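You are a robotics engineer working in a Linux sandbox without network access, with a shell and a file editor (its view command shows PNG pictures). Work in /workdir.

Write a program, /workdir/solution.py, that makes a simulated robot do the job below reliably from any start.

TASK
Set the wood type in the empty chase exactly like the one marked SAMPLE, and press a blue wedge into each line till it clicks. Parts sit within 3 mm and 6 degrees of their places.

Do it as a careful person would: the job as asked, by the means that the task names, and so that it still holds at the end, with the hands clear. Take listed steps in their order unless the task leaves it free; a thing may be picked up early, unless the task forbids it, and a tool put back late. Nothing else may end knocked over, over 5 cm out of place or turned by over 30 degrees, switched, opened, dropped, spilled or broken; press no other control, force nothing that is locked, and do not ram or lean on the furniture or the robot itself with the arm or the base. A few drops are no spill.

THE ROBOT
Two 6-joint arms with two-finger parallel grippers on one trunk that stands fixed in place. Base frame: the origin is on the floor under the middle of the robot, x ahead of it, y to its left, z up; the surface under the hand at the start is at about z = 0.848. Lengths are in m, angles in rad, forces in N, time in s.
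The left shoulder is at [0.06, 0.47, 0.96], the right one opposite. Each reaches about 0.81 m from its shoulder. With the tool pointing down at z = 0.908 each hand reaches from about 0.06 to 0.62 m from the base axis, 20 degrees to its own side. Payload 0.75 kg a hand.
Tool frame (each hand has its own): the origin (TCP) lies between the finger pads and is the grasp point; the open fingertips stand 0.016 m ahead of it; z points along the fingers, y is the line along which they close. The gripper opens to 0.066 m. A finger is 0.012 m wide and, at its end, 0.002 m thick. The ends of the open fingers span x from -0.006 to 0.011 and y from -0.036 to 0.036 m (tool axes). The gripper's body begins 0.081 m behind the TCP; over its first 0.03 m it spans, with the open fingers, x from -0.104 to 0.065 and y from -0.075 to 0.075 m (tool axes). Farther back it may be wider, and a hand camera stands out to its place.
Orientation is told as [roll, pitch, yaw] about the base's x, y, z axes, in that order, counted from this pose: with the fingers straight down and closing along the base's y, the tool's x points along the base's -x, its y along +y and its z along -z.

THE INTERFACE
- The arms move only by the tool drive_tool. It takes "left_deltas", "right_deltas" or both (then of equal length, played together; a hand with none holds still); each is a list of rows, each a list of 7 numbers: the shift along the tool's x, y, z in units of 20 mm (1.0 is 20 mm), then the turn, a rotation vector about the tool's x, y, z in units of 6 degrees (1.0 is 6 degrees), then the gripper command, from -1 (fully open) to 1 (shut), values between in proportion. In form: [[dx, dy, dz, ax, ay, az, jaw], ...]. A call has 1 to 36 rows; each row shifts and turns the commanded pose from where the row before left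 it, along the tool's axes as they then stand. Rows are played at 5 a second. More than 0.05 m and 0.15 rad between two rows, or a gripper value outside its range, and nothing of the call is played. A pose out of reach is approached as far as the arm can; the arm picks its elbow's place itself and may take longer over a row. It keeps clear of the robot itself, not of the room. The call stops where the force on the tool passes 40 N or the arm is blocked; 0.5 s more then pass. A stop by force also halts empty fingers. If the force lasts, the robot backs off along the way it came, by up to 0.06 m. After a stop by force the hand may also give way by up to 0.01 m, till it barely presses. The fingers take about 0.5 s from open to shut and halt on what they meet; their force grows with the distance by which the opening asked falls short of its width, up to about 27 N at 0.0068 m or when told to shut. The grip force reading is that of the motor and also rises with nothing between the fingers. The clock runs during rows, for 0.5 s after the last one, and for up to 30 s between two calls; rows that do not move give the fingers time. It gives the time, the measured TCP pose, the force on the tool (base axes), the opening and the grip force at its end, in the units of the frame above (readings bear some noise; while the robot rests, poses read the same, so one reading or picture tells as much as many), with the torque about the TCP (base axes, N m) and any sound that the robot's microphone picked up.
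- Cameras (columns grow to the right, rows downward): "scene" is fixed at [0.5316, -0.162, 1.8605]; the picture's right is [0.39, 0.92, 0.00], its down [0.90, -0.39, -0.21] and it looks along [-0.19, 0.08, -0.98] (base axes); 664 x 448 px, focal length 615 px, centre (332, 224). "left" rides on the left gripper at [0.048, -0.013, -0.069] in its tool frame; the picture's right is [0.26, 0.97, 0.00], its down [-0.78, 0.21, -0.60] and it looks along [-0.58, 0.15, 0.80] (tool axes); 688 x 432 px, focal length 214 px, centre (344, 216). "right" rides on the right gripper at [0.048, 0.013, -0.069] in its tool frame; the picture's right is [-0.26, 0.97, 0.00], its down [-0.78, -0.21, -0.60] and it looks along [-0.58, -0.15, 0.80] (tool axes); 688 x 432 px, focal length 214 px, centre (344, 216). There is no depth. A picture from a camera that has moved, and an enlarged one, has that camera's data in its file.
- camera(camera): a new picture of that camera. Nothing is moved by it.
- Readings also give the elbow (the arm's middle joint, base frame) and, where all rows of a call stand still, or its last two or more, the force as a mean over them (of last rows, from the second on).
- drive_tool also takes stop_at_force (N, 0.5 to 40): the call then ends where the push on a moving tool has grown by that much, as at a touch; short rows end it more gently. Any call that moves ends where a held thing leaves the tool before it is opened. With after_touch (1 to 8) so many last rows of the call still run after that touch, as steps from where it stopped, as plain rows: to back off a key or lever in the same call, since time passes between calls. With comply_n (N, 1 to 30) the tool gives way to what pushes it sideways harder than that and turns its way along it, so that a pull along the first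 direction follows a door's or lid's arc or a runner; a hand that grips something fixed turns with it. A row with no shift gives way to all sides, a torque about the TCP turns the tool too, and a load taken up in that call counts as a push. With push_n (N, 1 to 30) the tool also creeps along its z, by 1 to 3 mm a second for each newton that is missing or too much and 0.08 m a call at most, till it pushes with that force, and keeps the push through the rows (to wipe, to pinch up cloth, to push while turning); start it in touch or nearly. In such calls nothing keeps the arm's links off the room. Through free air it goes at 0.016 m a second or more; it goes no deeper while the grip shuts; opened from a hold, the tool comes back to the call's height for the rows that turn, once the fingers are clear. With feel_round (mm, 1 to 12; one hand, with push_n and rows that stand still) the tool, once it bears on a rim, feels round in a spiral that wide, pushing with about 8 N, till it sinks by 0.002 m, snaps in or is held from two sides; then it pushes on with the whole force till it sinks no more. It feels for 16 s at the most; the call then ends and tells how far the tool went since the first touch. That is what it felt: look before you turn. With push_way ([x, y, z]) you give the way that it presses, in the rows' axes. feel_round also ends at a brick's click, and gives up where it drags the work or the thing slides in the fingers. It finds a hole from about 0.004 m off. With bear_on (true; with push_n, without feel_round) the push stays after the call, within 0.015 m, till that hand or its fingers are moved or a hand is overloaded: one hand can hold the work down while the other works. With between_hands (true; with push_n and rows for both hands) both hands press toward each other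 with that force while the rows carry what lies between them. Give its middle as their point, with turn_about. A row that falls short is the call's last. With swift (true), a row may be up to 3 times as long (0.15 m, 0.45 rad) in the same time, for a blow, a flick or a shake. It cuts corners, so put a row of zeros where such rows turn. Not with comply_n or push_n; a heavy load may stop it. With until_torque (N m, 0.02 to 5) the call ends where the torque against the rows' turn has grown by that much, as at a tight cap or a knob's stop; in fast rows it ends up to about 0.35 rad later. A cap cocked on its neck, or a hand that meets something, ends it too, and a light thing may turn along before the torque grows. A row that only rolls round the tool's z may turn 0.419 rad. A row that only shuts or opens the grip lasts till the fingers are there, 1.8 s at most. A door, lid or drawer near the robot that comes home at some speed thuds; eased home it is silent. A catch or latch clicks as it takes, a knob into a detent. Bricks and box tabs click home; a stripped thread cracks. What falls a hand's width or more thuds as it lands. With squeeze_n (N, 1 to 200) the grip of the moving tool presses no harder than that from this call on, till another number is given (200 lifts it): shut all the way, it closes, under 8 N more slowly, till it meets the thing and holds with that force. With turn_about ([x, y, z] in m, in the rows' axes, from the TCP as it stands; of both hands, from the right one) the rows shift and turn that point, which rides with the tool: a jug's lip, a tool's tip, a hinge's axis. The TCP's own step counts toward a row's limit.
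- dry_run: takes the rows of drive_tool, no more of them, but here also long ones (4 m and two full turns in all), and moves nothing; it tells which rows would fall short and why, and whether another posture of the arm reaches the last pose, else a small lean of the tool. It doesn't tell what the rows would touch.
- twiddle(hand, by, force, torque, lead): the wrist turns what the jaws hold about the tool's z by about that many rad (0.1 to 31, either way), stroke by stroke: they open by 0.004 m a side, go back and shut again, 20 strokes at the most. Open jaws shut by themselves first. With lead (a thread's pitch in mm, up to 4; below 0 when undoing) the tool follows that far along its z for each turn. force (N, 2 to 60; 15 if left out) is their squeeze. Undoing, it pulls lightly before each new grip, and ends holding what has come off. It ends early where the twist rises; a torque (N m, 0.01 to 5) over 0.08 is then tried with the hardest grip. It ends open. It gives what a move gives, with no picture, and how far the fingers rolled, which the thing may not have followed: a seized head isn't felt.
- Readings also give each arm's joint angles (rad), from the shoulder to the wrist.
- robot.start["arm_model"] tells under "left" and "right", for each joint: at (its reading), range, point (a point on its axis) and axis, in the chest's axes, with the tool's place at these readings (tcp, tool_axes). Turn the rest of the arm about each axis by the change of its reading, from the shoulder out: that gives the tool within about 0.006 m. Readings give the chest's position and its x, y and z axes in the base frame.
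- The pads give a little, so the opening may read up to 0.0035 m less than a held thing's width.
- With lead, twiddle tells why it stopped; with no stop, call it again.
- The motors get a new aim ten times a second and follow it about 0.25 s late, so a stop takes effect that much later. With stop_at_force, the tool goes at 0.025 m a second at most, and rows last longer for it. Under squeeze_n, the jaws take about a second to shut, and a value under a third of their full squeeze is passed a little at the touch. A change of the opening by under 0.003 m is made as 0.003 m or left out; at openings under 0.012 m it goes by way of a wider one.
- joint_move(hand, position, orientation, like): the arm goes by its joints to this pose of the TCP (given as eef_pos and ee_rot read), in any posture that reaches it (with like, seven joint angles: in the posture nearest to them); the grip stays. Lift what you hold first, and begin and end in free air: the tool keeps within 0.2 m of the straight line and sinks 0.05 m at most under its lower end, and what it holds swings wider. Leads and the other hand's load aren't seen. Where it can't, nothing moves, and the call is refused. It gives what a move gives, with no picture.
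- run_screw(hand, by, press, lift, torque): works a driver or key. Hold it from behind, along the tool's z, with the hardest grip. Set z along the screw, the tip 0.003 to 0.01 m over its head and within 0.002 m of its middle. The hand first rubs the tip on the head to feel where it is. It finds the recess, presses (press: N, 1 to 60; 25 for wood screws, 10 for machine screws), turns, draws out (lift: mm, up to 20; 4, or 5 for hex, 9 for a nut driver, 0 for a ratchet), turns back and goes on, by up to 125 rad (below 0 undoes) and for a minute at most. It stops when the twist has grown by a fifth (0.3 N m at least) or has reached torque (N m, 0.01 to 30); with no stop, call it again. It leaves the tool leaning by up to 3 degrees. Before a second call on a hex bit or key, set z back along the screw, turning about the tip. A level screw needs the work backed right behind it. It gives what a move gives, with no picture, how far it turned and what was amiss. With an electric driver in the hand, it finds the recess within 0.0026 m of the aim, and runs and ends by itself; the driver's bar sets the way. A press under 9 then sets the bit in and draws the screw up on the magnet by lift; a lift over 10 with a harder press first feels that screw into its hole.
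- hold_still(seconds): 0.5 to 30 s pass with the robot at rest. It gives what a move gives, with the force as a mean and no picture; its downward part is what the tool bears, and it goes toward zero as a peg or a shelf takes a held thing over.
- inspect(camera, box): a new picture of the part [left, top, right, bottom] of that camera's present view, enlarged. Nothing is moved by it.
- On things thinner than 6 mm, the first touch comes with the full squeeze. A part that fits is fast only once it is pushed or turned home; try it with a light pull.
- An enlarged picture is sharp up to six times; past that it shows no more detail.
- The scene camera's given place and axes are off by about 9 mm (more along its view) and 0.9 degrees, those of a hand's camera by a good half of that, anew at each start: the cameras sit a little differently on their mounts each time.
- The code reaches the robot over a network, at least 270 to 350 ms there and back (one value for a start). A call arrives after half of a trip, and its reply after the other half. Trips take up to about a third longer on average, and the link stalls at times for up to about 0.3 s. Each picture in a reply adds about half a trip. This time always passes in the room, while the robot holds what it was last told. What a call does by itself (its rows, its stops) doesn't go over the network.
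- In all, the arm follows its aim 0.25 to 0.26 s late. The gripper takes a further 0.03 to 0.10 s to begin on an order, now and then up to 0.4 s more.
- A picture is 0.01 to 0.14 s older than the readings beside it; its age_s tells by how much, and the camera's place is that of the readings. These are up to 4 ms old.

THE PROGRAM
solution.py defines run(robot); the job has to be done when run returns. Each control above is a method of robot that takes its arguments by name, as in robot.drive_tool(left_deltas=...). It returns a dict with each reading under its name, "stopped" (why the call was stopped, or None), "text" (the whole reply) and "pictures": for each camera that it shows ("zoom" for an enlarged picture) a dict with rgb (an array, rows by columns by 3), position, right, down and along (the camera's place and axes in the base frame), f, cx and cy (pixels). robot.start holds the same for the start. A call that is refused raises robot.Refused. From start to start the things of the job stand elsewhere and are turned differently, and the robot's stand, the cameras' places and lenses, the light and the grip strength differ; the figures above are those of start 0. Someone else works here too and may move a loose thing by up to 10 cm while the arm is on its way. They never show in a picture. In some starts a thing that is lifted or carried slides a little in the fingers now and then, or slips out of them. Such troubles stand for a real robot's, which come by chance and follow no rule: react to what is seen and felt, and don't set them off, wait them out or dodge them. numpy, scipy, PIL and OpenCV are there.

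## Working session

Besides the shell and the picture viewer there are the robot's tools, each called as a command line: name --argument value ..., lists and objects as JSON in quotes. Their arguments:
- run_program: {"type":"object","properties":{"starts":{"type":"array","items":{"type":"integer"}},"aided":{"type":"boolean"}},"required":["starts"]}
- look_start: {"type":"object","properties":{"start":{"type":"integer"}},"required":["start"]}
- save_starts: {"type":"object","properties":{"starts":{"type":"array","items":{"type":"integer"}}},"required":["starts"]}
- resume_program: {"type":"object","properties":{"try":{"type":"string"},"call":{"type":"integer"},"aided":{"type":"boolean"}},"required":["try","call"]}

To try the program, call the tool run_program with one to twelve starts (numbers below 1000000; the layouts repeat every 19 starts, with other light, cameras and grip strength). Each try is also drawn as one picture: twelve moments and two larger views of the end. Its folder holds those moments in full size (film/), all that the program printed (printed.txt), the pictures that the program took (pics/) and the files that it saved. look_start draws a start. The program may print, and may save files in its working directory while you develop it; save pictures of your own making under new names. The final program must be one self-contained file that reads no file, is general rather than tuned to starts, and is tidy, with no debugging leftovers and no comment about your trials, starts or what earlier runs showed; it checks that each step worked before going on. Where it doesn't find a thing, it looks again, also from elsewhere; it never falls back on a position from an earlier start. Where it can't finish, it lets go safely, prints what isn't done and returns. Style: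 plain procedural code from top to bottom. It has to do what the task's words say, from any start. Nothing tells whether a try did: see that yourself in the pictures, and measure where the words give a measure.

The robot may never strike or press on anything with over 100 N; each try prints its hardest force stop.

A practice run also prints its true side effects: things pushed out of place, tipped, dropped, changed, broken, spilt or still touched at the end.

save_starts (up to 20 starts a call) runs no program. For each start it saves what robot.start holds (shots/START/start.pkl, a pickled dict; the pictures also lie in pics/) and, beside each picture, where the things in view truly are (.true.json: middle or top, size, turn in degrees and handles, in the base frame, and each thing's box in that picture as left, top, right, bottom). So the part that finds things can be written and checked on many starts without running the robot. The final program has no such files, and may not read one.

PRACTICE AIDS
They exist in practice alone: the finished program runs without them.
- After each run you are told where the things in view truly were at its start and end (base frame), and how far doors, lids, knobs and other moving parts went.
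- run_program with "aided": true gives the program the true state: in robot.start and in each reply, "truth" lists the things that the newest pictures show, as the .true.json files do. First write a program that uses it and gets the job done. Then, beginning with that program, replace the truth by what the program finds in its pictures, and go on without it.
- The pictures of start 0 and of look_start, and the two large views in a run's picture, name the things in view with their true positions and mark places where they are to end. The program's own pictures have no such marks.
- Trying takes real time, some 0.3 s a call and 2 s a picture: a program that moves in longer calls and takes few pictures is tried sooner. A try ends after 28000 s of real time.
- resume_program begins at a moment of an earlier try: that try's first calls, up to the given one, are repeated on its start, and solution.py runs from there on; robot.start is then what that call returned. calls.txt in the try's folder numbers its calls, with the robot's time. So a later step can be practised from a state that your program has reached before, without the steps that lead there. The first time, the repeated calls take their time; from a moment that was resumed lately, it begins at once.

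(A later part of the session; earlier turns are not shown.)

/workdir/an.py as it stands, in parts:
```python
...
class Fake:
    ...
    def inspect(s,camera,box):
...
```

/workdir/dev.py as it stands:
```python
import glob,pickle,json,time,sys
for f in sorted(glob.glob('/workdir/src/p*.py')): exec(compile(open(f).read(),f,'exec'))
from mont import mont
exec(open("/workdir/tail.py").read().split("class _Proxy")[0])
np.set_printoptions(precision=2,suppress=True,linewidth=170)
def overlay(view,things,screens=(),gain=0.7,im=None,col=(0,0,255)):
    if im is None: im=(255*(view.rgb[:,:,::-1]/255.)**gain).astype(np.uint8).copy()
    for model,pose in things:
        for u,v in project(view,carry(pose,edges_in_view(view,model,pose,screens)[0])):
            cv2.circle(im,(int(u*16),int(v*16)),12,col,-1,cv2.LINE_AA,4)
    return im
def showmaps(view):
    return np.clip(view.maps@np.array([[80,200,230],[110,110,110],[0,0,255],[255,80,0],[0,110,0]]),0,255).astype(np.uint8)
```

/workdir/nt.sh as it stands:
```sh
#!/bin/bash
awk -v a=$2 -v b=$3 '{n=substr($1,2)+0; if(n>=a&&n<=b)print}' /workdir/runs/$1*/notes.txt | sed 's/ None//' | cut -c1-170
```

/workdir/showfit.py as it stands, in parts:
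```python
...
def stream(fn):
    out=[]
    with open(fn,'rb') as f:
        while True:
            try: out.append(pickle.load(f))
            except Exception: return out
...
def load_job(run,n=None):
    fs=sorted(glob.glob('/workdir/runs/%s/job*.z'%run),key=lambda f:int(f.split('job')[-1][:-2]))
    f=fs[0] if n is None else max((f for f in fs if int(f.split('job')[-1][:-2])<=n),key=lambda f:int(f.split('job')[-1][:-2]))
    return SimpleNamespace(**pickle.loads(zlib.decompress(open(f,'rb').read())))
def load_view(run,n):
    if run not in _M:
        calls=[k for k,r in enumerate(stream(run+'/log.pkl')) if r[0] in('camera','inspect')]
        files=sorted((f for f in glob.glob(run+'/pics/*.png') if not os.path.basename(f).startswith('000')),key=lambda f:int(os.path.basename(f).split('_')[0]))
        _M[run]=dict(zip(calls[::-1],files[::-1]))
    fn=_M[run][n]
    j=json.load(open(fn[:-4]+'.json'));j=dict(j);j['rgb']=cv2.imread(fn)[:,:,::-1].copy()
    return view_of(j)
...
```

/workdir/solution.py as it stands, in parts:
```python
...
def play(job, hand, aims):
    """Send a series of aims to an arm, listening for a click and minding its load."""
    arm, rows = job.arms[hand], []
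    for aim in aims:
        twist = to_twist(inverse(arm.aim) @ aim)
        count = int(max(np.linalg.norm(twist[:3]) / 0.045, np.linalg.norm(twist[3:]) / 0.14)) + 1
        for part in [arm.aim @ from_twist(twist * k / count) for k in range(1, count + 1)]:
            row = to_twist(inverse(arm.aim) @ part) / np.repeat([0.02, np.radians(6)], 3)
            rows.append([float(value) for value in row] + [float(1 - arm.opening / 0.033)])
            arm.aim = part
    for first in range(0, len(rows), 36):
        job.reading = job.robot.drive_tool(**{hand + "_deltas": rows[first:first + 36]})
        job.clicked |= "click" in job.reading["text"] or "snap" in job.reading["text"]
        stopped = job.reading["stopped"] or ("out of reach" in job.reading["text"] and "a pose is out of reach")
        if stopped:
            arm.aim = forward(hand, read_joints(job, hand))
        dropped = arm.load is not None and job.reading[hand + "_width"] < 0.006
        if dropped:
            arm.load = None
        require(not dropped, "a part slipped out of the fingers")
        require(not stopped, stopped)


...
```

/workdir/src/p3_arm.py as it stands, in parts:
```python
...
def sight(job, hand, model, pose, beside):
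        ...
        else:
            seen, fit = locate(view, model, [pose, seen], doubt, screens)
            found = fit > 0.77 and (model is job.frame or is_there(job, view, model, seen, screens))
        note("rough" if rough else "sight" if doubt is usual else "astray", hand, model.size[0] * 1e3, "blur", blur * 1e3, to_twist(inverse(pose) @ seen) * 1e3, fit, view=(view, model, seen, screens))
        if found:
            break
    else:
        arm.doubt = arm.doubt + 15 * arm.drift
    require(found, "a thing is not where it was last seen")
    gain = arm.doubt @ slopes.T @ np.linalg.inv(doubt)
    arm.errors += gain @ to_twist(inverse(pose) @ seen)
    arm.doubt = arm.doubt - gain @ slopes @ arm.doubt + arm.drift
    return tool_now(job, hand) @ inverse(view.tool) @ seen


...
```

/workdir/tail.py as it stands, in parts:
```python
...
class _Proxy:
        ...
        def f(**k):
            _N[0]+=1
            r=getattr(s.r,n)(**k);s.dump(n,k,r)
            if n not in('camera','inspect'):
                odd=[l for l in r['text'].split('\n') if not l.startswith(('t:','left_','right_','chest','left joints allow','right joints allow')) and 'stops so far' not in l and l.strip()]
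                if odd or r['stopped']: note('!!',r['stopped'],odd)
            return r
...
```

View /workdir/v/f.png

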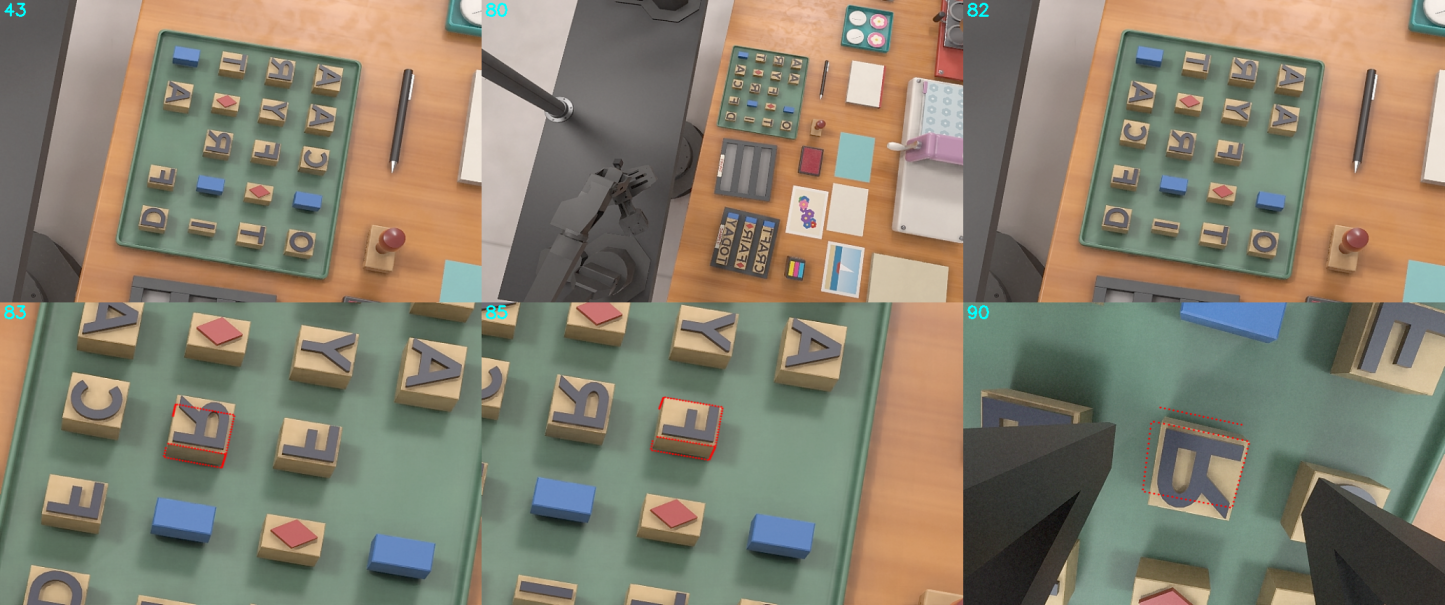

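```bash
cd /workdir && grep mount runs/020_start28/notes.txt; ./nt.sh 020_start28 63 1700 | grep -E "STEP|SETB|identify|UNS|RETRY|survey.*missing [1-9]" | sed 's/cost.*//;s/a thing is not where it was last seen/lost/' | awk '/SETB/{n++} n<8' | tail -60 | cut -c1-100
```

```text
#6 mount left [4.7 4.3 -10.3 -0.1 2.0 -1.8] 1.00
#13 mount right [3.3 1.0 -3.1 -2.1 -1.5 -0.2] 1.00
#637 identify 24.84 [479.3 242.2 849.2] -91.96 [-0.0 -0.0 1.0] [82.2 82.2]
#638 identify 16.00 [534.0 138.4 864.4] -107.29 [0.3 0.9 -0.3] [86.2 94.3]
#639 identify 13.13 [535.8 290.1 829.2] 177.97 [0.0 0.0 1.0] [82.7 82.7]
#640 identify 26.24 [523.0 91.2 849.2] 178.43 [-0.0 -0.0 1.0] [76.5 76.5]
#641 identify 26.24 [523.6 93.1 849.2] -90.59 [-0.0 -0.0 1.0] [76.8 76.8]
#642 identify 16.00 [379.7 294.7 852.2] -92.56 [-0.0 0.0 1.0] [97.8 97.8]
#643 identify 13.13 [445.8 -62.5 848.2] -12.01 [-0.0 -0.0 1.0] [69.3 69.3]
#644 identify 16.00 [677.1 365.4 825.2] -95.12 [-0.0 0.0 1.0] [53.3 53.3]
#648 identify 26.24 [450.4 -109.9 851.2] -6.87 [-0.0 0.0 1.0] [78.1 78.1]
#649 identify 16.00 [587.3 -173.1 825.2] -66.51 [0.0 -0.0 1.0] [55.8 55.8]
#650 identify 16.00 [605.9 -240.4 825.2] -54.34 [0.0 -0.0 1.0] [62.2 62.2]
#651 identify 24.17 [566.6 -372.5 825.2] 83.32 [-0.0 -0.0 1.0] [52.0 52.0]
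#652 identify 16.00 [602.4 -381.7 825.2] -6.67 [0.0 -0.0 1.0] [54.4 54.4]
#653 identify 23.00 [567.6 -394.2 825.2] 163.63 [0.0 -0.0 1.0] [55.6 55.6]
#654 identify 13.13 [588.8 -399.7 825.2] -6.61 [-0.0 0.0 1.0] [61.3 61.3]
#655 identify 16.00 [674.1 -414.9 838.0] 173.35 [-0.7 0.6 0.3] [56.7 92.3]
#656 STEP left 16.00 [379.7 294.7] [454.2 287.8] 
#658 SETBACK lost
#663 identify 28.91 [461.1 -89.3 831.2] -103.08 [-0.0 -0.0 1.0] [86.0 86.0]
#664 identify 18.98 [466.6 -64.0 831.2] -102.78 [0.0 0.0 1.0] [96.4 96.4]
#665 identify 24.17 [394.2 -162.5 851.2] -103.17 [0.0 -0.0 1.0] [90.7 90.7]
#666 identify 13.13 [388.0 72.0 829.2] -2.71 [0.0 0.0 1.0] [35.8 35.8]
#667 identify 13.13 [376.0 94.0 829.2] -2.71 [0.0 0.0 1.0] [35.4 35.4]
#667 survey 10 missing 1
#670 identify 24.84 [478.3 239.9 849.2] -92.18 [0.0 -0.0 1.0] [81.9 81.9]
#671 identify 16.00 [530.1 136.6 846.7] -88.00 [0.2 0.4 0.9] [87.3 94.3]
#672 identify 16.00 [420.9 145.5 871.8] 90.63 [-0.2 0.3 -0.9] [86.4 95.6]
#673 identify 13.13 [534.0 290.6 829.5] -1.97 [0.0 0.0 1.0] [82.6 93.9]
#674 STEP left 16.00 [420.9 145.5] [444.2 258.1] 
#678 SETBACK lost
#683 identify 13.13 [459.0 -98.5 831.2] -102.83 [-0.0 0.0 1.0] [85.9 85.9]
#684 identify 18.98 [466.6 -64.0 831.2] -102.75 [-0.0 -0.0 1.0] [90.5 90.5]
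#685 identify 24.17 [394.0 -163.2 851.2] -103.03 [0.0 -0.0 1.0] [91.5 91.5]
#686 identify 13.13 [388.0 72.0 829.2] -2.71 [0.0 0.0 1.0] [35.8 35.8]
#687 identify 13.13 [376.0 94.0 829.2] -2.71 [0.0 0.0 1.0] [35.4 35.4]
#687 survey 10 missing 1
#687 STEP right 24.17 [394.0 -163.2] [379.0 92.2] 
#689 SETBACK lost
#694 identify 13.13 [457.0 -108.3 831.2] -103.12 [-0.0 -0.0 1.0] [94.6 94.6]
#695 identify 18.98 [466.6 -64.0 831.2] -102.87 [0.0 0.0 1.0] [90.7 90.7]
#696 identify 24.17 [394.3 -162.7 851.2] -104.94 [-0.0 -0.0 1.0] [91.0 91.0]
#697 identify 13.13 [388.0 72.0 829.2] -2.71 [0.0 0.0 1.0] [35.8 35.8]
#698 identify 13.13 [376.0 94.0 829.2] -2.71 [0.0 0.0 1.0] [35.4 35.4]
#698 survey 10 missing 1
#701 identify 16.00 [425.6 146.8 841.9] -89.33 [0.2 0.2 1.0] [89.2 96.4]
#702 identify 24.84 [475.3 245.8 849.2] -91.68 [0.0 -0.0 1.0] [79.6 79.6]
#703 identify 16.00 [520.6 146.5 839.7] 80.79 [-0.1 0.5 0.9] [90.0 94.7]
#704 identify 13.13 [549.8 144.4 825.2] -103.86 [0.0 0.0 1.0] [29.8 29.8]
#705 identify 23.00 [523.6 99.3 843.2] 89.88 [0.0 0.0 1.0] [74.3 74.3]
#706 identify 26.24 [371.3 199.9 849.2] -92.88 [0.0 0.0 1.0] [80.8 80.8]
#707 identify 13.13 [528.6 295.6 829.2] 178.21 [0.0 -0.0 1.0] [83.7 83.7]
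#711 identify 23.00 [450.6 -105.5 851.2] -103.27 [-0.0 -0.0 1.0] [86.0 86.0]
#712 identify 16.00 [585.0 -174.7 825.2] -61.45 [0.0 0.0 1.0] [53.7 53.7]
#713 identify 16.00 [606.8 -240.4 825.2] -56.74 [-0.0 -0.0 1.0] [64.1 64.1]
#714 identify 23.00 [568.8 -394.2 825.2] 173.38 [0.0 0.0 1.0] [55.4 55.4]
#715 identify 16.00 [603.7 -381.4 825.2] -6.60 [-0.0 0.0 1.0] [54.4 54.4]
#716 identify 13.13 [590.1 -398.9 825.2] -6.59 [0.0 0.0 1.0] [61.8 61.8]
#717 identify 13.13 [665.6 -364.2 825.2] -6.23 [0.0 0.0 1.0] [51.5 51.5]
#718 identify 16.00 [675.7 -415.0 838.2] 173.45 [-0.7 0.6 0.3] [55.5 91.8]
#719 STEP right 24.17 [394.3 -162.7] [378.6 82.3] 
```

```bash
cd /workdir && ./nt.sh 020_start28 500 637 | grep -E "STEP|SETB|identify|UNS|RETRY|doubt|survey.*missing [1-9]" | sed 's/cost.*//;s/a thing is not where it was last seen/lost/' | head -50 | cut -c1-100; ./nt.sh 020_start28 1 500 | grep -c SETB
```

```text
#517 STEP left 24.17 [491.9 77.4] [378.7 82.4] 
#536 identify 24.17 [378.8 83.7 829.2] -137.80 [0.0 0.0 1.0] [98.9 98.9]
#536 STEP right 24.17 [378.8 83.7] [391.4 -162.3] 
#558 UNSOUND [-9.3 0.4 -0.0 0.0 0.0 -9.8] 13.13 0.83
#560 identify 23.00 [460.1 -93.7 831.2] -102.77 [0.0 0.0 1.0] [85.8 85.8]
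#561 identify 18.98 [466.6 -64.0 831.2] -102.76 [-0.0 -0.0 1.0] [90.5 90.5]
#562 identify 24.17 [394.2 -162.5 851.2] -103.19 [0.0 -0.0 1.0] [90.8 90.8]
#563 identify 13.13 [388.0 72.0 829.2] -2.71 [0.0 0.0 1.0] [35.8 35.8]
#564 identify 13.13 [376.0 94.0 829.2] -2.71 [0.0 0.0 1.0] [35.4 35.4]
#564 survey 10 missing 2
#564 STEP right 24.17 [394.2 -162.5] [388.1 81.9] 
#566 SETBACK lost
#571 identify 13.13 [457.0 -108.2 831.2] -102.78 [0.0 -0.0 1.0] [95.4 95.4]
#572 identify 18.98 [466.6 -64.0 831.2] -102.85 [0.0 0.0 1.0] [90.6 90.6]
#573 identify 24.17 [394.2 -162.5 851.2] -103.20 [0.0 -0.0 1.0] [90.4 90.4]
#574 identify 13.13 [388.0 72.0 829.2] -2.71 [0.0 0.0 1.0] [35.8 35.8]
#575 identify 13.13 [376.0 94.0 829.2] -2.71 [0.0 0.0 1.0] [35.4 35.4]
#575 survey 10 missing 1
#578 identify 24.84 [479.4 239.9 849.2] -92.22 [-0.0 0.0 1.0] [82.6 82.6]
#579 identify 16.00 [535.3 140.9 860.4] -89.73 [0.3 0.9 -0.2] [87.5 94.5]
#580 identify 13.13 [534.7 290.0 829.2] -3.63 [-0.0 -0.0 1.0] [84.7 84.7]
#581 identify 26.24 [522.8 92.9 849.2] -91.13 [0.0 0.0 1.0] [78.8 78.8]
#582 identify 26.24 [522.0 91.6 849.2] 80.17 [0.0 0.0 1.0] [77.4 77.4]
#583 identify 16.00 [387.5 293.5 866.7] -92.99 [-0.1 1.0 -0.1] [97.0 99.6]
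#584 identify 24.84 [448.0 -50.8 851.2] 179.71 [-0.0 0.0 1.0] [64.0 64.0]
#585 identify 16.00 [676.9 379.3 825.2] -178.79 [0.0 0.0 1.0] [52.7 52.7]
#589 identify 28.91 [458.6 -88.0 831.2] -102.90 [0.0 0.0 1.0] [89.7 89.7]
#590 STEP left 16.00 [387.5 293.5] [377.4 98.9] 
#593 SETBACK lost
#599 identify 13.13 [457.0 -108.2 831.2] -102.76 [-0.0 -0.0 1.0] [95.4 95.4]
#600 identify 18.98 [466.6 -64.0 831.2] -102.86 [0.0 -0.0 1.0] [90.6 90.6]
#601 identify 24.17 [394.2 -162.5 851.2] -103.18 [0.0 -0.0 1.0] [90.6 90.6]
#602 identify 13.13 [388.0 72.0 829.2] -2.71 [0.0 0.0 1.0] [35.8 35.8]
#603 identify 13.13 [376.0 94.0 829.2] -2.71 [0.0 0.0 1.0] [35.4 35.4]
#603 survey 10 missing 1
#606 identify 24.84 [478.4 242.3 849.2] -92.08 [-0.0 0.0 1.0] [82.4 82.4]
#607 identify 16.00 [535.2 141.3 860.6] -89.66 [0.3 0.9 -0.2] [87.9 94.9]
#608 identify 16.00 [425.2 142.3 851.2] -89.79 [0.2 0.2 1.0] [86.5 95.7]
#609 identify 24.84 [530.5 287.1 849.2] 88.11 [-0.0 -0.0 1.0] [81.9 81.9]
#610 identify 30.82 [404.5 270.1 829.2] 36.28 [-0.0 -0.0 1.0] [47.0 47.0]
#611 identify 26.24 [522.4 92.3 849.2] 78.21 [0.0 -0.0 1.0] [76.0 76.0]
#612 identify 18.98 [325.9 185.3 825.2] -117.05 [-0.0 -0.0 1.0] [52.2 52.2]
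#613 identify 26.24 [522.3 89.5 846.2] 178.43 [-0.0 0.0 1.0] [75.1 75.1]
#617 identify 28.91 [450.8 -103.2 851.2] -102.60 [-0.0 -0.0 1.0] [78.3 78.3]
#618 identify 16.00 [593.2 -241.4 825.2] -29.25 [-0.0 -0.0 1.0] [51.7 51.7]
#619 identify 23.00 [565.8 -370.6 825.2] 84.31 [-0.0 -0.0 1.0] [52.5 52.5]
#620 identify 16.00 [602.5 -380.5 825.2] -5.07 [-0.0 -0.0 1.0] [54.1 54.1]
#621 identify 13.13 [589.5 -398.7 825.2] -6.27 [0.0 -0.0 1.0] [61.9 61.9]
#622 identify 16.00 [673.6 -414.9 838.6] 173.74 [-0.7 0.6 0.3] [52.1 91.9]
#623 STEP left 16.00 [425.2 142.3] [440.9 198.9] 
1
```

View /workdir/runs/020_start28/film.png

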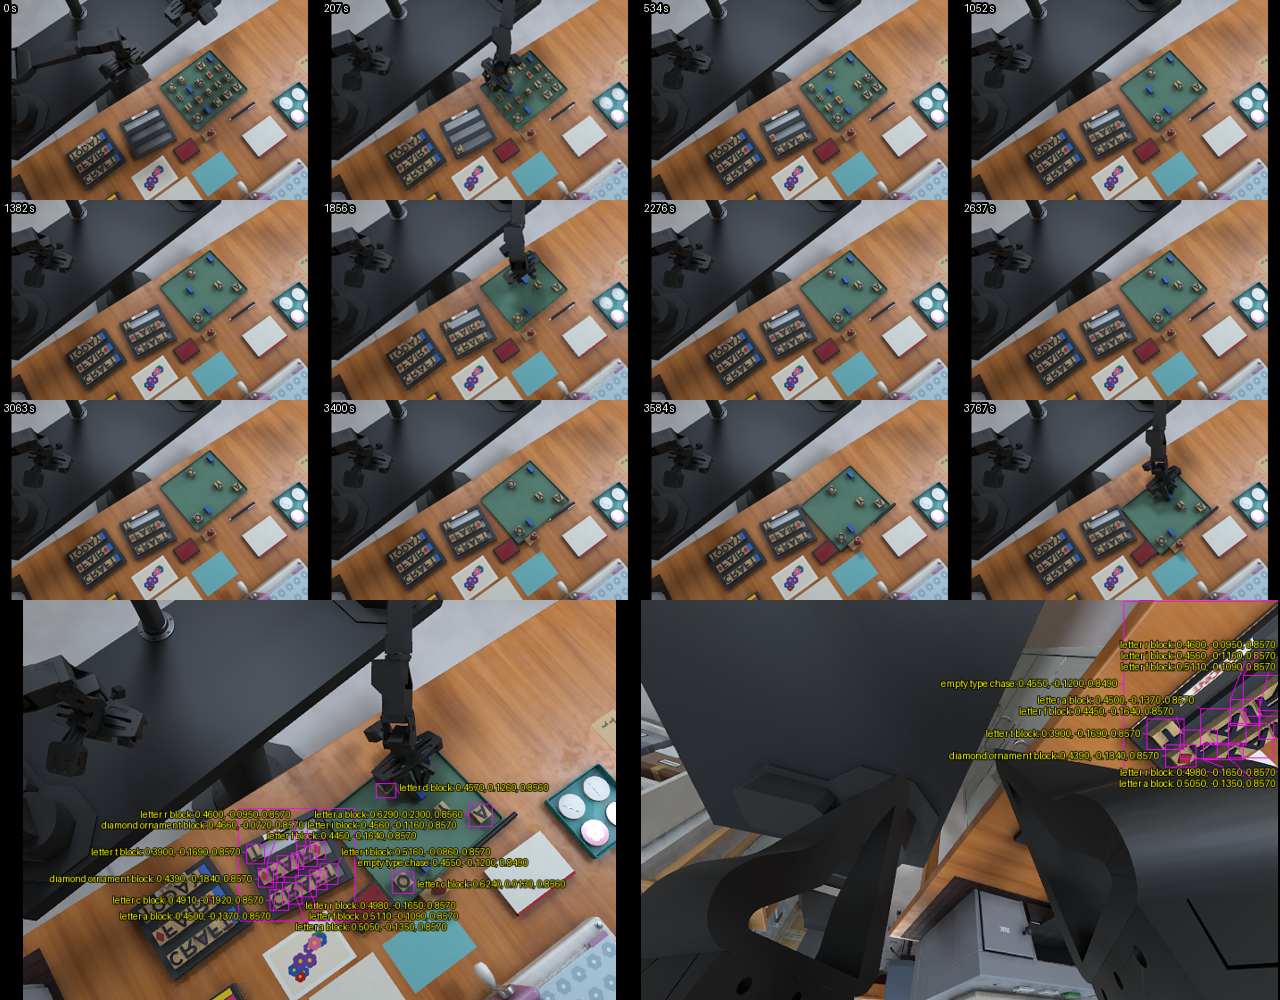

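```bash
cd /workdir && n=$(grep -m1 "something lies" runs/020_start28/notes.txt | cut -d' ' -f1 | tr -d '#'); ./nt.sh 020_start28 $((n-22)) $((n+12)) | grep -v -E "check|doubt" | cut -c1-170;  n=$(grep -m1 "passed its limit" runs/020_start28/notes.txt | cut -d' ' -f1 | tr -d '#'); ./nt.sh 020_start28 $((n-3)) $((n+1)) | grep -v -E "check|doubt" | cut -c1-170; cat > /tmp/q.py <<'E'
exec(open('/workdir/an.py').read())
np.set_printoptions(precision=1,suppress=True,linewidth=170)
for n in (540,700,900,1100,1200,1300,1400,1600): print(n,load_job('020_start28',n).arms['left'].errors*1e3)
E
python3 /tmp/q.py
```

```text
#1307 identify 26.24 [521.2 84.5 849.2] -91.46 [0.0 -0.0 1.0] [82.3 82.3]
#1308 identify 24.84 [325.9 182.4 825.2] 59.00 [-0.0 -0.0 1.0] [42.0 42.0]
#1309 identify 16.00 [366.0 289.8 852.2] -92.77 [0.0 -0.0 1.0] [61.9 61.9]
#1313 identify 28.91 [460.3 -88.2 831.2] -103.07 [-0.0 -0.0 1.0] [86.3 86.3]
#1314 STEP left 16.00 [436.7 209.4] [455.1 135.3] cost 6.51 tilt [33.7 -34.4] False [0.1 1.0 0.0] [0.0 0.4 0.9]
#1317 rough left 16.00 blur 13.33 [5.8 -34.3 0.1 3.0 6.6 29.9] 0.81
#1319 astray left 16.00 blur 3.70 [-7.0 1.6 -17.7 -127.4 -42.7 55.0] 0.79
#1321 at grasp [0.3 -1.3 -0.7 1.9 -1.4 7.6]
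#1322 shut 15.10 16.00 26.90
#1324 held left 16.00 [5.7 -0.5 0.7 -1.2 -1439.2 -5.6] 1.00
#1327 held left 16.00 [-0.0 -0.4 1.8 -0.4 51.1 4.2] 0.98
#1329 put 3.00 [-7.8 13.0 27.0 5.7 50.6 -13.6] (-16.50 6.80 30.90)
#1329 SETBACK something lies where a part was to be put
#1332 chase [456.1 -111.8 825.2] -102.82 1.00
#1334 identify 23.00 [460.1 -93.7 831.2] -102.90 [-0.0 -0.0 1.0] [85.8 85.8]
#1335 identify 18.98 [466.6 -64.0 831.2] -102.77 [-0.0 -0.0 1.0] [90.5 90.5]
#1336 identify 13.13 [440.0 132.0 829.2] -2.71 [0.0 0.0 1.0] [36.4 36.4]
#1337 identify 24.17 [394.7 -162.6 851.2] -103.04 [0.0 -0.0 1.0] [90.5 90.5]
#1338 identify 13.13 [388.0 72.0 829.2] -2.71 [0.0 0.0 1.0] [35.8 35.8]
#1339 identify 13.13 [376.0 94.0 829.2] -2.71 [0.0 0.0 1.0] [35.4 35.4]
#1340 identify 13.13 [418.0 144.0 829.2] -2.71 [0.0 0.0 1.0] [35.9 35.9]
#1340 survey 9 missing 2
#1408 held left 16.00 [0.1 0.0 -0.4 -0.4 -2.4 -4.6] 0.96
#1410 !! stopped in row 7 (left hand): the force on the tool passed its limit at 40 N (the readings are from after the stop); the commanded pose is now the measured one (
#1410 SETBACK stopped in row 7 (left hand): the force on the tool passed its limit at 40 N (th
540 [ -0.3   3.4   2.2  28.1  -3.7   6.3  -3.    4.  -18.6   0.5  -0.9   0.    1.2   3.6 -38.   43.6]
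700 [  0.3   4.5   3.3  27.5  -3.6   5.4  -3.6   9.2 -24.9   3.6   0.3   1.3   1.6  10.4 -37.6  37.2]
900 [ -1.7   0.    2.2  30.8  -5.5   5.1  -7.6   6.  -19.1  -1.4  -2.9   4.7  -0.9  -7.4 -38.5  26.2]
1100 [ -1.7   1.1   4.1  30.5 -11.2   4.3  -4.7   6.  -19.7  -2.9  -0.4   5.4  -3.6  -9.4 -34.   26. ]
1200 [ -1.7   1.1   4.1  30.5 -11.2   4.3  -4.7   6.  -19.7  -2.9  -0.4   5.4  -3.6  -9.4 -34.   26. ]
1300 [ -1.7   1.1   4.1  30.5 -11.2   4.3  -4.7   6.  -19.7  -2.9  -0.4   5.4  -3.6  -9.4 -34.   26. ]
1400 [ -2.2   0.2   3.4  44.9 -22.8   6.  -14.    9.2   7.6   0.8   0.3   5.2  -5.1  13.4 -19.5  39.7]
1600 [ -2.2   0.2   3.4  44.9 -22.8   6.  -14.    9.2   7.6   0.8   0.3   5.2  -5.1  13.4 -19.5  39.7]
```

```bash
cd /workdir && ./nt.sh 020_start28 530 558 | grep -E "check|UNS|doubt" | tail -22| cut -c1-100; for r in runs/020_*; do echo $r $(grep -c UNSOUND $r/notes.txt) $(grep -c doubt $r/notes.txt) $(grep check $r/notes.txt | awk '{print $NF}' | sort -n | head -1) $(grep -c identify $r/notes.txt) $(grep -c STEP $r/notes.txt) $(grep -c RETRY $r/notes.txt); done; cat > /tmp/q.py <<'E'
exec(open('/workdir/an.py').read())
run='/workdir/runs/020_start28';ims=[]
v=load_view(run,558);ims+=[x for x in (overlay(v,[]),showmaps(v))]
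cv2.imwrite('/workdir/v/f.png',np.hstack(ims))
E
python3 /tmp/q.py
```

```text
#534 check [0.6 -0.1 -0.0 -0.0 -0.0 7.5] 26.98 0.97
#534 check [0.9 -0.0 -0.0 0.0 -0.0 1.9] 28.91 0.95
#534 check [0.4 0.1 -0.0 -0.0 0.0 -10.4] 30.82 0.94
#534 check [1.1 -0.2 -0.0 -0.0 0.0 -2.1] 23.00 0.97
#534 check [0.5 -0.2 0.0 -0.0 -0.0 -8.7] 24.17 0.96
#534 check [0.7 -0.9 0.0 0.0 0.0 -0.5] 18.98 0.93
#534 check [1.6 -0.3 0.0 -0.0 -0.0 3.7] 23.00 0.94
#534 check [0.7 0.0 -0.0 0.0 -0.0 0.9] 30.82 0.93
#534 check [1.7 -0.8 0.0 0.0 -0.0 -2.6] 13.13 0.91
#534 check [1.1 -0.1 0.0 0.0 -0.0 1.5] 28.91 0.92
#534 check [0.3 -0.5 -0.0 -0.0 -0.0 -6.2] 18.98 0.92
#558 check [0.9 -0.0 0.0 0.0 0.0 -7.0] 26.98 0.96
#558 check [1.2 -0.0 -0.0 0.0 -0.0 -2.6] 28.91 0.95
#558 check [0.6 0.0 -0.0 0.0 0.0 -7.4] 30.82 0.95
#558 check [1.0 -0.2 -0.0 0.0 -0.0 -2.3] 23.00 0.97
#558 check [0.4 0.0 0.0 0.0 -0.0 -5.9] 24.17 0.96
#558 check [0.4 -0.9 0.0 0.0 -0.0 2.6] 18.98 0.92
#558 check [1.4 0.0 0.0 0.0 0.0 -1.2] 23.00 0.94
#558 check [0.5 0.0 -0.0 0.0 0.0 -2.0] 30.82 0.92
#558 UNSOUND [-9.3 0.4 -0.0 0.0 0.0 -9.8] 13.13 0.83
#558 check [0.4 -1.1 0.0 0.0 0.0 -1.6] 24.17 0.92
runs/020_start18 1 7 0.85 111 44 4
runs/020_start19 0 0 0.89 31 31 0
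runs/020_start21 0 1 0.93 40 40 0
runs/020_start22 0 1 0.89 38 38 3
runs/020_start23 0 0 0.96 114 50 0
runs/020_start24 0 1 0.90 25 25 1
runs/020_start25 3 20 0.90 174 62 3
runs/020_start27 0 1 0.91 30 30 0
runs/020_start28 1 99 0.85 620 48 0
runs/020_start29 0 1 0.87 35 34 0
runs/020_start35 0 1 0.89 35 35 0
runs/020_start36 0 1 0.90 27 27 0
```

View /workdir/v/f.png

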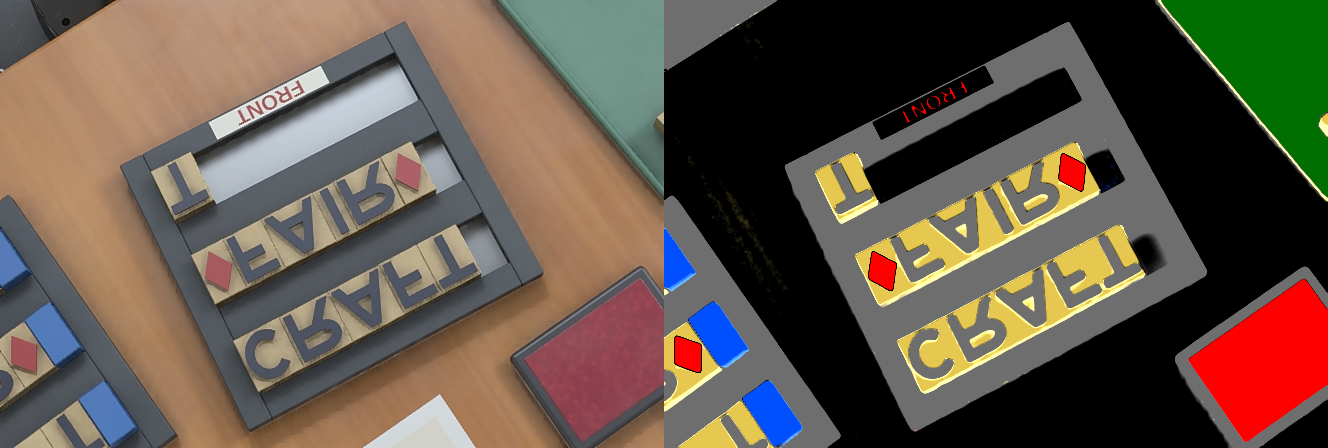

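```bash
cd /workdir && grep mount runs/020_start25/notes.txt; ./nt.sh 020_start25 60 1700 | grep -E "STEP|SETB|UNS|RETRY|survey.*missing [1-9]" | sed 's/cost//;s/tilt//;s/a thing is not where it was last seen/lost/;s/-0.0/0/g;s/0\.0/0/g' | grep -B1 -E "SETB|UNS|RETRY|survey" | grep -v '^--' | head -60 | cut -c1-120
```

```text
#6 mount left [-3.0 2.3 -8.7 -5.8 -0.5 6.9] 1.00
#13 mount right [-1.8 -1.5 -5.3 -3.5 -3.1 2.7] 0.99
#383 STEP left 28.98 [417.1 270] [359.3 -97.2]  1.28  [25.0 25.0] True [0 0 1.0] [0 0 1.0]
#399 RETRY
#519 STEP left 31.02 [473.0 270] [307.5 -101.0]  1.06  [20 20] True [0 0 1.0] [0 0 1.0]
#537 RETRY
#546 RETRY
#616 STEP left 16.00 [472.7 108.2] [364.4 -58.2]  1.02  [15.0 15.0] True [0 0 1.0] [0 0 1.0]
#639 UNSOUND [-8.4 -0.6 0 0 0 0.3] 16.00 0.87
#641 STEP right 16.00 [364.6 -42.4] [401.4 54.0]  4.66  [9.9 -39.4] False [-0.9 -0.2 0.3] [-0.4 0 0.9]
#659 UNSOUND [-11.7 -0.9 0 0 0 0] 19.06 0.90
#665 STEP right 26.75 [310.2 -127.7] [306.0 69.6]  06  [20 20] False [0 0 1.0] [0 0 1.0]
#682 UNSOUND [-18.9 0.6 0 0 0 -18.4] 26.75 0.65
#719 STEP left 16.00 [370.3 -1.8] [390.8 246.5]  4.17  [17.7 -39.4] False [0.5 0.9 0.1] [0 0.4 0.9]
#727 SETBACK the hand did not get to its place
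#738 STEP left 16.00 [370.1 -1.8] [424.6 159.2]  4.17  [17.8 -39.4] False [0.5 0.9 0.1] [0 0.4 0.9]
#747 SETBACK the hand did not get to its place
#758 STEP left 16.00 [371.4 -3.3] [362.9 208.4]  4.62  [18.1 -39.4] False [0.5 0.9 0.1] [0 0.4 0.9]
#769 SETBACK the hand did not get to its place
#780 STEP left 16.00 [378.7 -11.8] [328.1 207.3]  4.67  [21.9 -34.4] False [0.5 0.8 0.1] [0 0.4 0.9]
#791 SETBACK the hand did not get to its place
#803 STEP left 16.00 [377.6 -9.3] [390.8 191.5]  5.30  [15.9 -39.4] False [0.5 0.8 0.2] [0 0.4 0.9]
#813 SETBACK the hand did not get to its place
#824 STEP left 16.00 [378.9 -10.6] [411.1 181.4]  4.17  [16.2 -39.4] False [0.5 0.8 0.2] [0 0.4 0.9]
#835 SETBACK the hand did not get to its place
#846 STEP left 16.00 [378.7 -11.0] [411.1 248.9]  4.18  [17.5 -39.4] False [0.5 0.8 0.1] [0 0.4 0.9]
#854 SETBACK stopped in row 4 (left hand): the force on the tool passed its limit at 44 N (th
#892 STEP left 16.00 [380.8 -12.7] [447.9 134.3]  4.39  [17.4 -39.4] False [0.5 0.8 0.1] [0 0.4 0.9]
#902 SETBACK the hand did not get to its place
#913 STEP left 16.00 [381.0 -12.5] [446.9 234.5]  5.26  [19.5 -34.4] False [0.5 0.8 0.2] [0 0.4 0.9]
#924 SETBACK the hand did not get to its place
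#962 STEP right 16.00 [388.1 -16.0] [394.9 60]  1.20  [17.2 20] False [0.3 0 1.0] [0 0 1.0]
#973 SETBACK the fingers missed a part
#983 STEP right 16.00 [388.1 -17.2] [385.1 60]  2.97  [17.7 20] False [-0.3 0 1.0] [0 0 1.0]
#991 SETBACK the fingers missed a part
#1001 STEP left 16.00 [439.0 -11.0] [434.5 113.5]  7.21  [24.4 -34.4] False [-0.5 0.9 0.1] [0 0.4 0.9]
#1012 SETBACK the hand did not get to its place
#1022 STEP left 16.00 [439.7 -10.3] [462.1 195.2]  7.02  [20.2 -39.4] False [-0.5 0.8 0.1] [0 0.4 0.9]
#1025 SETBACK the hand can't take the pose that a part needs
#1035 STEP left 16.00 [439.8 -10.3] [391.1 90.7]  7.52  [20.4 -39.4] False [-0.5 0.8 0.1] [0 0.4 0.9]
#1038 SETBACK the hand can't take the pose that a part needs
#1048 STEP left 16.00 [439.8 -10.3] [416.7 88.3]  6.12  [24.4 -34.4] False [-0.5 0.8 0.1] [0 0.4 0.9]
#1057 SETBACK the hand did not get to its place
#1067 STEP left 16.00 [441.7 -11.7] [420.8 70.9]  4.19  [20.4 -39.4] False [-0.5 0.8 0.1] [0 0.4 0.9]
#1077 SETBACK the hand did not get to its place
#1087 STEP left 16.00 [441.9 -9.7] [401.0 93.5]  6.40  [20.4 -39.4] False [-0.5 0.8 0.1] [0 0.4 0.9]
#1098 SETBACK stopped in row 4 (left hand): the force on the tool passed its limit at 45 N (th
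#1402 STEP left 16.00 [306.0 273.0] [364.4 -60]  1.00  [15.0 15.0] True [0 0 1.0] [0 0 1.0]
#1417 SETBACK the hand did not get to its place
```

```bash
cd /workdir && ./nt.sh 020_start25 616 665 | grep -v -E "check|doubt" | cut -c1-130;  python3 showfit.py 020_start25 626 639 641 644 650 659
```

```text
#616 survey 2 missing 0
#616 STEP left 16.00 [472.7 108.2] [364.4 -58.2] cost 1.02 tilt [15.0 15.0] True [-0.0 -0.0 1.0] [-0.0 0.0 1.0]
#618 sight left 16.00 blur 2.15 [0.6 -0.5 -0.9 1.1 -6.6 -0.3] 1.00
#620 at grasp [0.3 -0.8 -0.3 3.0 0.3 0.4]
#621 shut 28.80 30.00 28.90
#623 held left 16.00 [-1.2 0.4 2.2 -0.4 47.3 1.7] 0.99
#625 sight left 179.10 blur 2.14 [-0.5 0.1 -0.7 -1.9 1.2 6.2] 0.98
#626 held left 16.00 [0.6 0.4 0.2 0.2 -46.3 1.9] 0.95
#633 seat [-0.8 -0.0 2.7 0.2 0.5 -3.6] (-12.40 19.50 -1.40)
#634 seat [-1.4 0.2 -0.3 -3.1 -7.2 2.4] (0.20 -2.20 6.70)
#639 chase [358.5 -124.8 838.4] -95.09 0.99
#639 UNSOUND [-8.4 -0.6 -0.0 0.0 -0.0 0.3] 16.00 0.87
#641 identify 16.00 [364.6 -42.4 862.3] -120.60 [-0.9 -0.2 0.3] [85.8 96.5]
#641 survey 2 missing 0
#641 STEP right 16.00 [364.6 -42.4] [401.4 54.0] cost 4.66 tilt [9.9 -39.4] False [-0.9 -0.2 0.3] [-0.4 0.0 0.9]
#643 astray right 16.00 blur 2.12 [8.7 1.9 -2.0 41.7 -29.0 55.5] 0.81
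#645 at grasp [1.3 0.1 -1.5 -2.0 4.2 -0.3]
#646 shut 29.10 30.00 28.70
#648 held right 16.00 [2.9 -0.4 1.6 3.9 -889.6 21.5] 0.76
#650 held right 16.00 [0.2 -0.3 -0.2 -4.7 0.0 20.7] 0.87
#652 put 3.00 [-63.8 -35.5 -32.7 5.4 -4.6 4.4] (8.00 12.80 14.30)
#653 put 7.00 [-62.4 -34.8 -32.2 7.2 -12.6 -0.3] (-8.10 -12.60 12.10)
#654 put 11.00 [-61.2 -34.3 -33.8 9.2 -13.5 -0.0] (6.90 10.80 18.20)
#659 chase [358.4 -124.8 838.4] -95.06 1.00
#659 UNSOUND [-11.7 -0.9 0.0 -0.0 0.0 -0.0] 19.06 0.90
#661 identify 19.06 [364.0 -64.1 844.3] -96.43 [-0.0 0.0 1.0] [95.0 95.0]
#662 identify 31.02 [313.7 -99.8 864.3] -94.62 [-0.0 0.0 1.0] [88.5 88.5]
#663 identify 26.75 [310.2 -127.7 864.3] -95.06 [-0.0 -0.0 1.0] [90.4 90.4]
#664 identify 13.66 [474.0 108.0 842.3] -0.00 [0.0 0.0 1.0] [41.1 41.1]
#665 identify 16.00 [370.3 -1.9 854.0] -55.60 [0.5 0.9 0.1] [84.9 97.2]
#665 survey 5 missing 0
#665 STEP right 26.75 [310.2 -127.7] [306.0 69.6] cost 0.06 tilt [20.0 20.0] False [-0.0 -0.0 1.0] [0.0 0.0 1.0]
```

View /workdir/v/f.png

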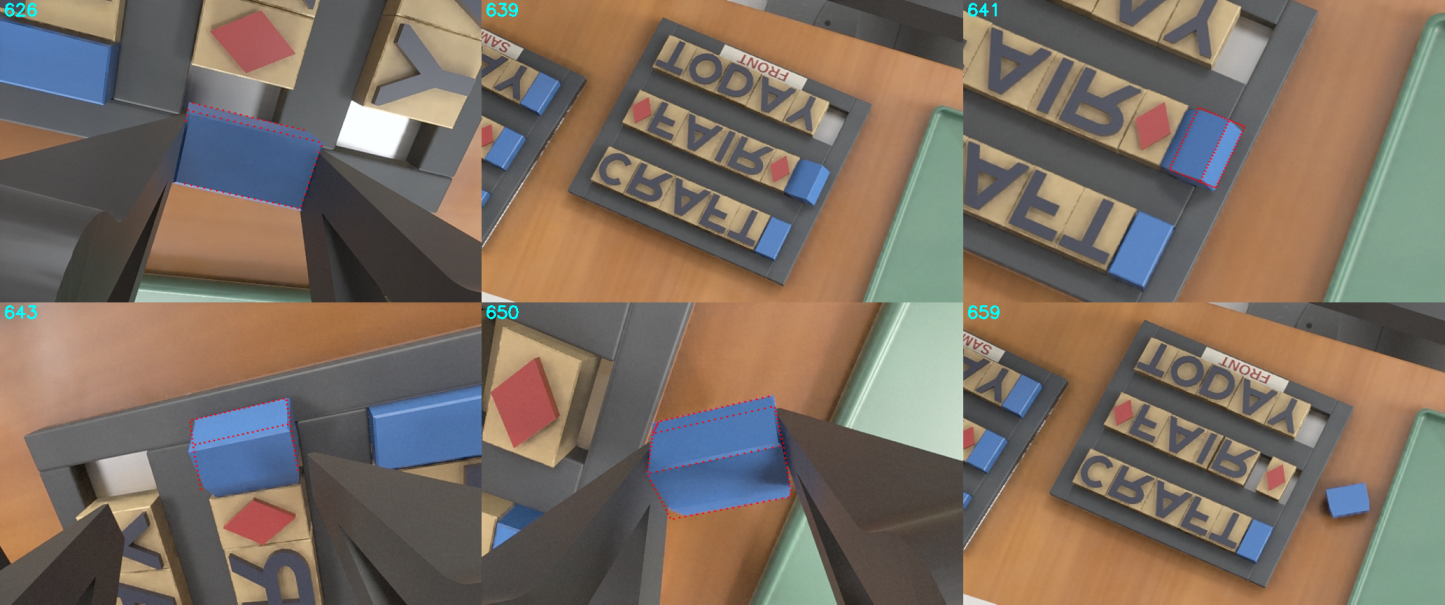

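```bash
cd /workdir && cat > replay.py <<'E'
import sys,pickle,numpy as np
exec(open('/workdir/an.py').read())
run,a,b,hand=sys.argv[1],int(sys.argv[2]),int(sys.argv[3]),sys.argv[4]
L=stream('/workdir/runs/%s/log.pkl'%run)
calls=[(n,L[n][0],L[n][1]) for n in range(a+1,b+1) if L[n][0]=='drive_tool']
open('/workdir/solution.py','w').write('''
import cv2,numpy as np
CALLS=%r
def run(robot):
    def snap(n):
        im=np.asarray(robot.inspect(camera=%r,box=[204,118,484,294])['pictures']['zoom']['rgb'])[:,:,::-1].copy()
        cv2.putText(im,str(n),(5,22),0,0.8,(255,255,0),2);cv2.imwrite('r%%04d.png'%%n,im)
    snap(%d)
    for n,name,k in CALLS:
        r=getattr(robot,name)(**k);print(n,r[%r+'_eef_pos'],r[%r+'_contact_force'],r[%r+'_width']);snap(n)
'''%(calls,hand,a,hand,hand,hand))
E
python3 replay.py 020_start25 627 636 left; sed -n 625,638p runs/020_start25/calls.txt | cut -c1-100
```

```text
625 1048.6 s camera
626 1049.2 s inspect
627 1052.4 s drive_tool
628 1053.8 s drive_tool
629 1055.1 s drive_tool
630 1056.3 s drive_tool
631 1058.2 s drive_tool
632 1060.3 s drive_tool
633 1062.5 s drive_tool
634 1064.2 s drive_tool
635 1065.7 s drive_tool
636 1067.3 s drive_tool
637 1072.4 s drive_tool
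638 1072.7 s camera
```

resume_program --try "020_start25" --call 627

```text
start 25: the program ran to its end; ended at 1073 s after 19 calls; force stops 0; side effects: none; picture: runs/021_start25/film.png
truly, at the start (base frame, m): empty type chase middle [0.355, -0.112, 0.862], turned -95.0 degrees; letter c block middle [0.472, 0.171, 0.87], turned -91.0 degrees; letter r block middle [0.36, 0.172, 0.87], turned -91.0 degrees; letter a block middle [0.473, 0.279, 0.87], turned -91.0 degrees; letter f block middle [0.416, 0.172, 0.87], turned -91.0 degrees; letter t block middle [0.361, 0.28, 0.87], turned -91.0 degrees; diamond ornament block middle [0.416, 0.118, 0.87], turned -91.0 degrees; letter f block middle [0.304, 0.119, 0.87], turned -91.0 degrees; letter a block middle [0.473, 0.225, 0.87], turned -91.0 degrees; letter i block middle [0.359, 0.064, 0.87], turned -91.0 degrees; letter r block middle [0.417, 0.28, 0.87], turned -91.0 degrees; diamond ornament block middle [0.361, 0.226, 0.87], turned -91.0 degrees; letter t block middle [0.415, 0.064, 0.87], turned -91.0 degrees; letter o block middle [0.471, 0.063, 0.87], turned -91.0 degrees; letter d block middle [0.303, 0.065, 0.87], turned -91.0 degrees; letter a block middle [0.305, 0.227, 0.87], turned -91.0 degrees
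truly, at the end (base frame, m): empty type chase middle [0.356, -0.115, 0.862], turned -96.0 degrees; letter c block middle [0.401, -0.182, 0.871], turned -96.0 degrees; letter r block middle [0.404, -0.154, 0.871], turned -95.0 degrees; letter a block middle [0.306, -0.091, 0.871], turned -96.0 degrees; letter f block middle [0.352, -0.16, 0.871], turned -96.0 degrees; letter t block middle [0.298, -0.173, 0.871], turned -96.0 degrees; diamond ornament block middle [0.349, -0.181, 0.871], turned -96.0 degrees; letter f block middle [0.41, -0.097, 0.871], turned -96.0 degrees; letter a block middle [0.355, -0.133, 0.871], turned -95.0 degrees; letter i block middle [0.357, -0.111, 0.871], turned -95.0 degrees; letter r block middle [0.359, -0.09, 0.871], turned -95.0 degrees; diamond ornament block middle [0.361, -0.066, 0.871], turned -95.0 degrees; letter t block middle [0.412, -0.073, 0.871], turned -96.0 degrees; letter o block middle [0.301, -0.147, 0.871], turned -96.0 degrees; letter d block middle [0.303, -0.12, 0.871], turned -96.0 degrees; letter a block middle [0.407, -0.124, 0.871], turned -95.0 degrees
628 [0.3575, -0.0504, 0.9089] [-9.4, 16.5, -2.4] 0.0288
629 [0.3596, -0.0478, 0.9091] [11.9, -19.6, 0.0] 0.0288
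630 [0.3592, -0.0497, 0.9109] [7.8, -11.6, -2.0] 0.0288
631 [0.3612, -0.0499, 0.8984] [1.9, -4.3, 9.2] 0.0288
632 [0.3558, -0.0487, 0.8967] [13.0, -20.2, -0.1] 0.0288
633 [0.3609, -0.0492, 0.8938] [-13.0, 19.0, -2.2] 0.0288
634 [0.361, -0.0486, 0.8887] [-11.5, 16.1, 2.1] 0.0288
635 [0.3621, -0.0477, 0.8871] [-10.4, 14.3, 0.9] 0.0419
636 [0.3646, -0.0498, 0.9237] [1.0, -1.2, -7.8] 0.0419
```

```bash
cd /workdir && cat > grid.py <<'E'
import sys,cv2,glob,numpy as np
ims=[cv2.resize(cv2.imread(f),(430,270),interpolation=cv2.INTER_AREA) for f in sorted(glob.glob(sys.argv[1]))][-9:]
while len(ims)%3: ims.append(ims[0]*0)
cv2.imwrite('/workdir/v/f.png',np.vstack([np.hstack(ims[i:i+3]) for i in range(0,len(ims),3)]))
E
python3 grid.py 'runs/021_start25/r0*.png'
```

```text
(no output)
```

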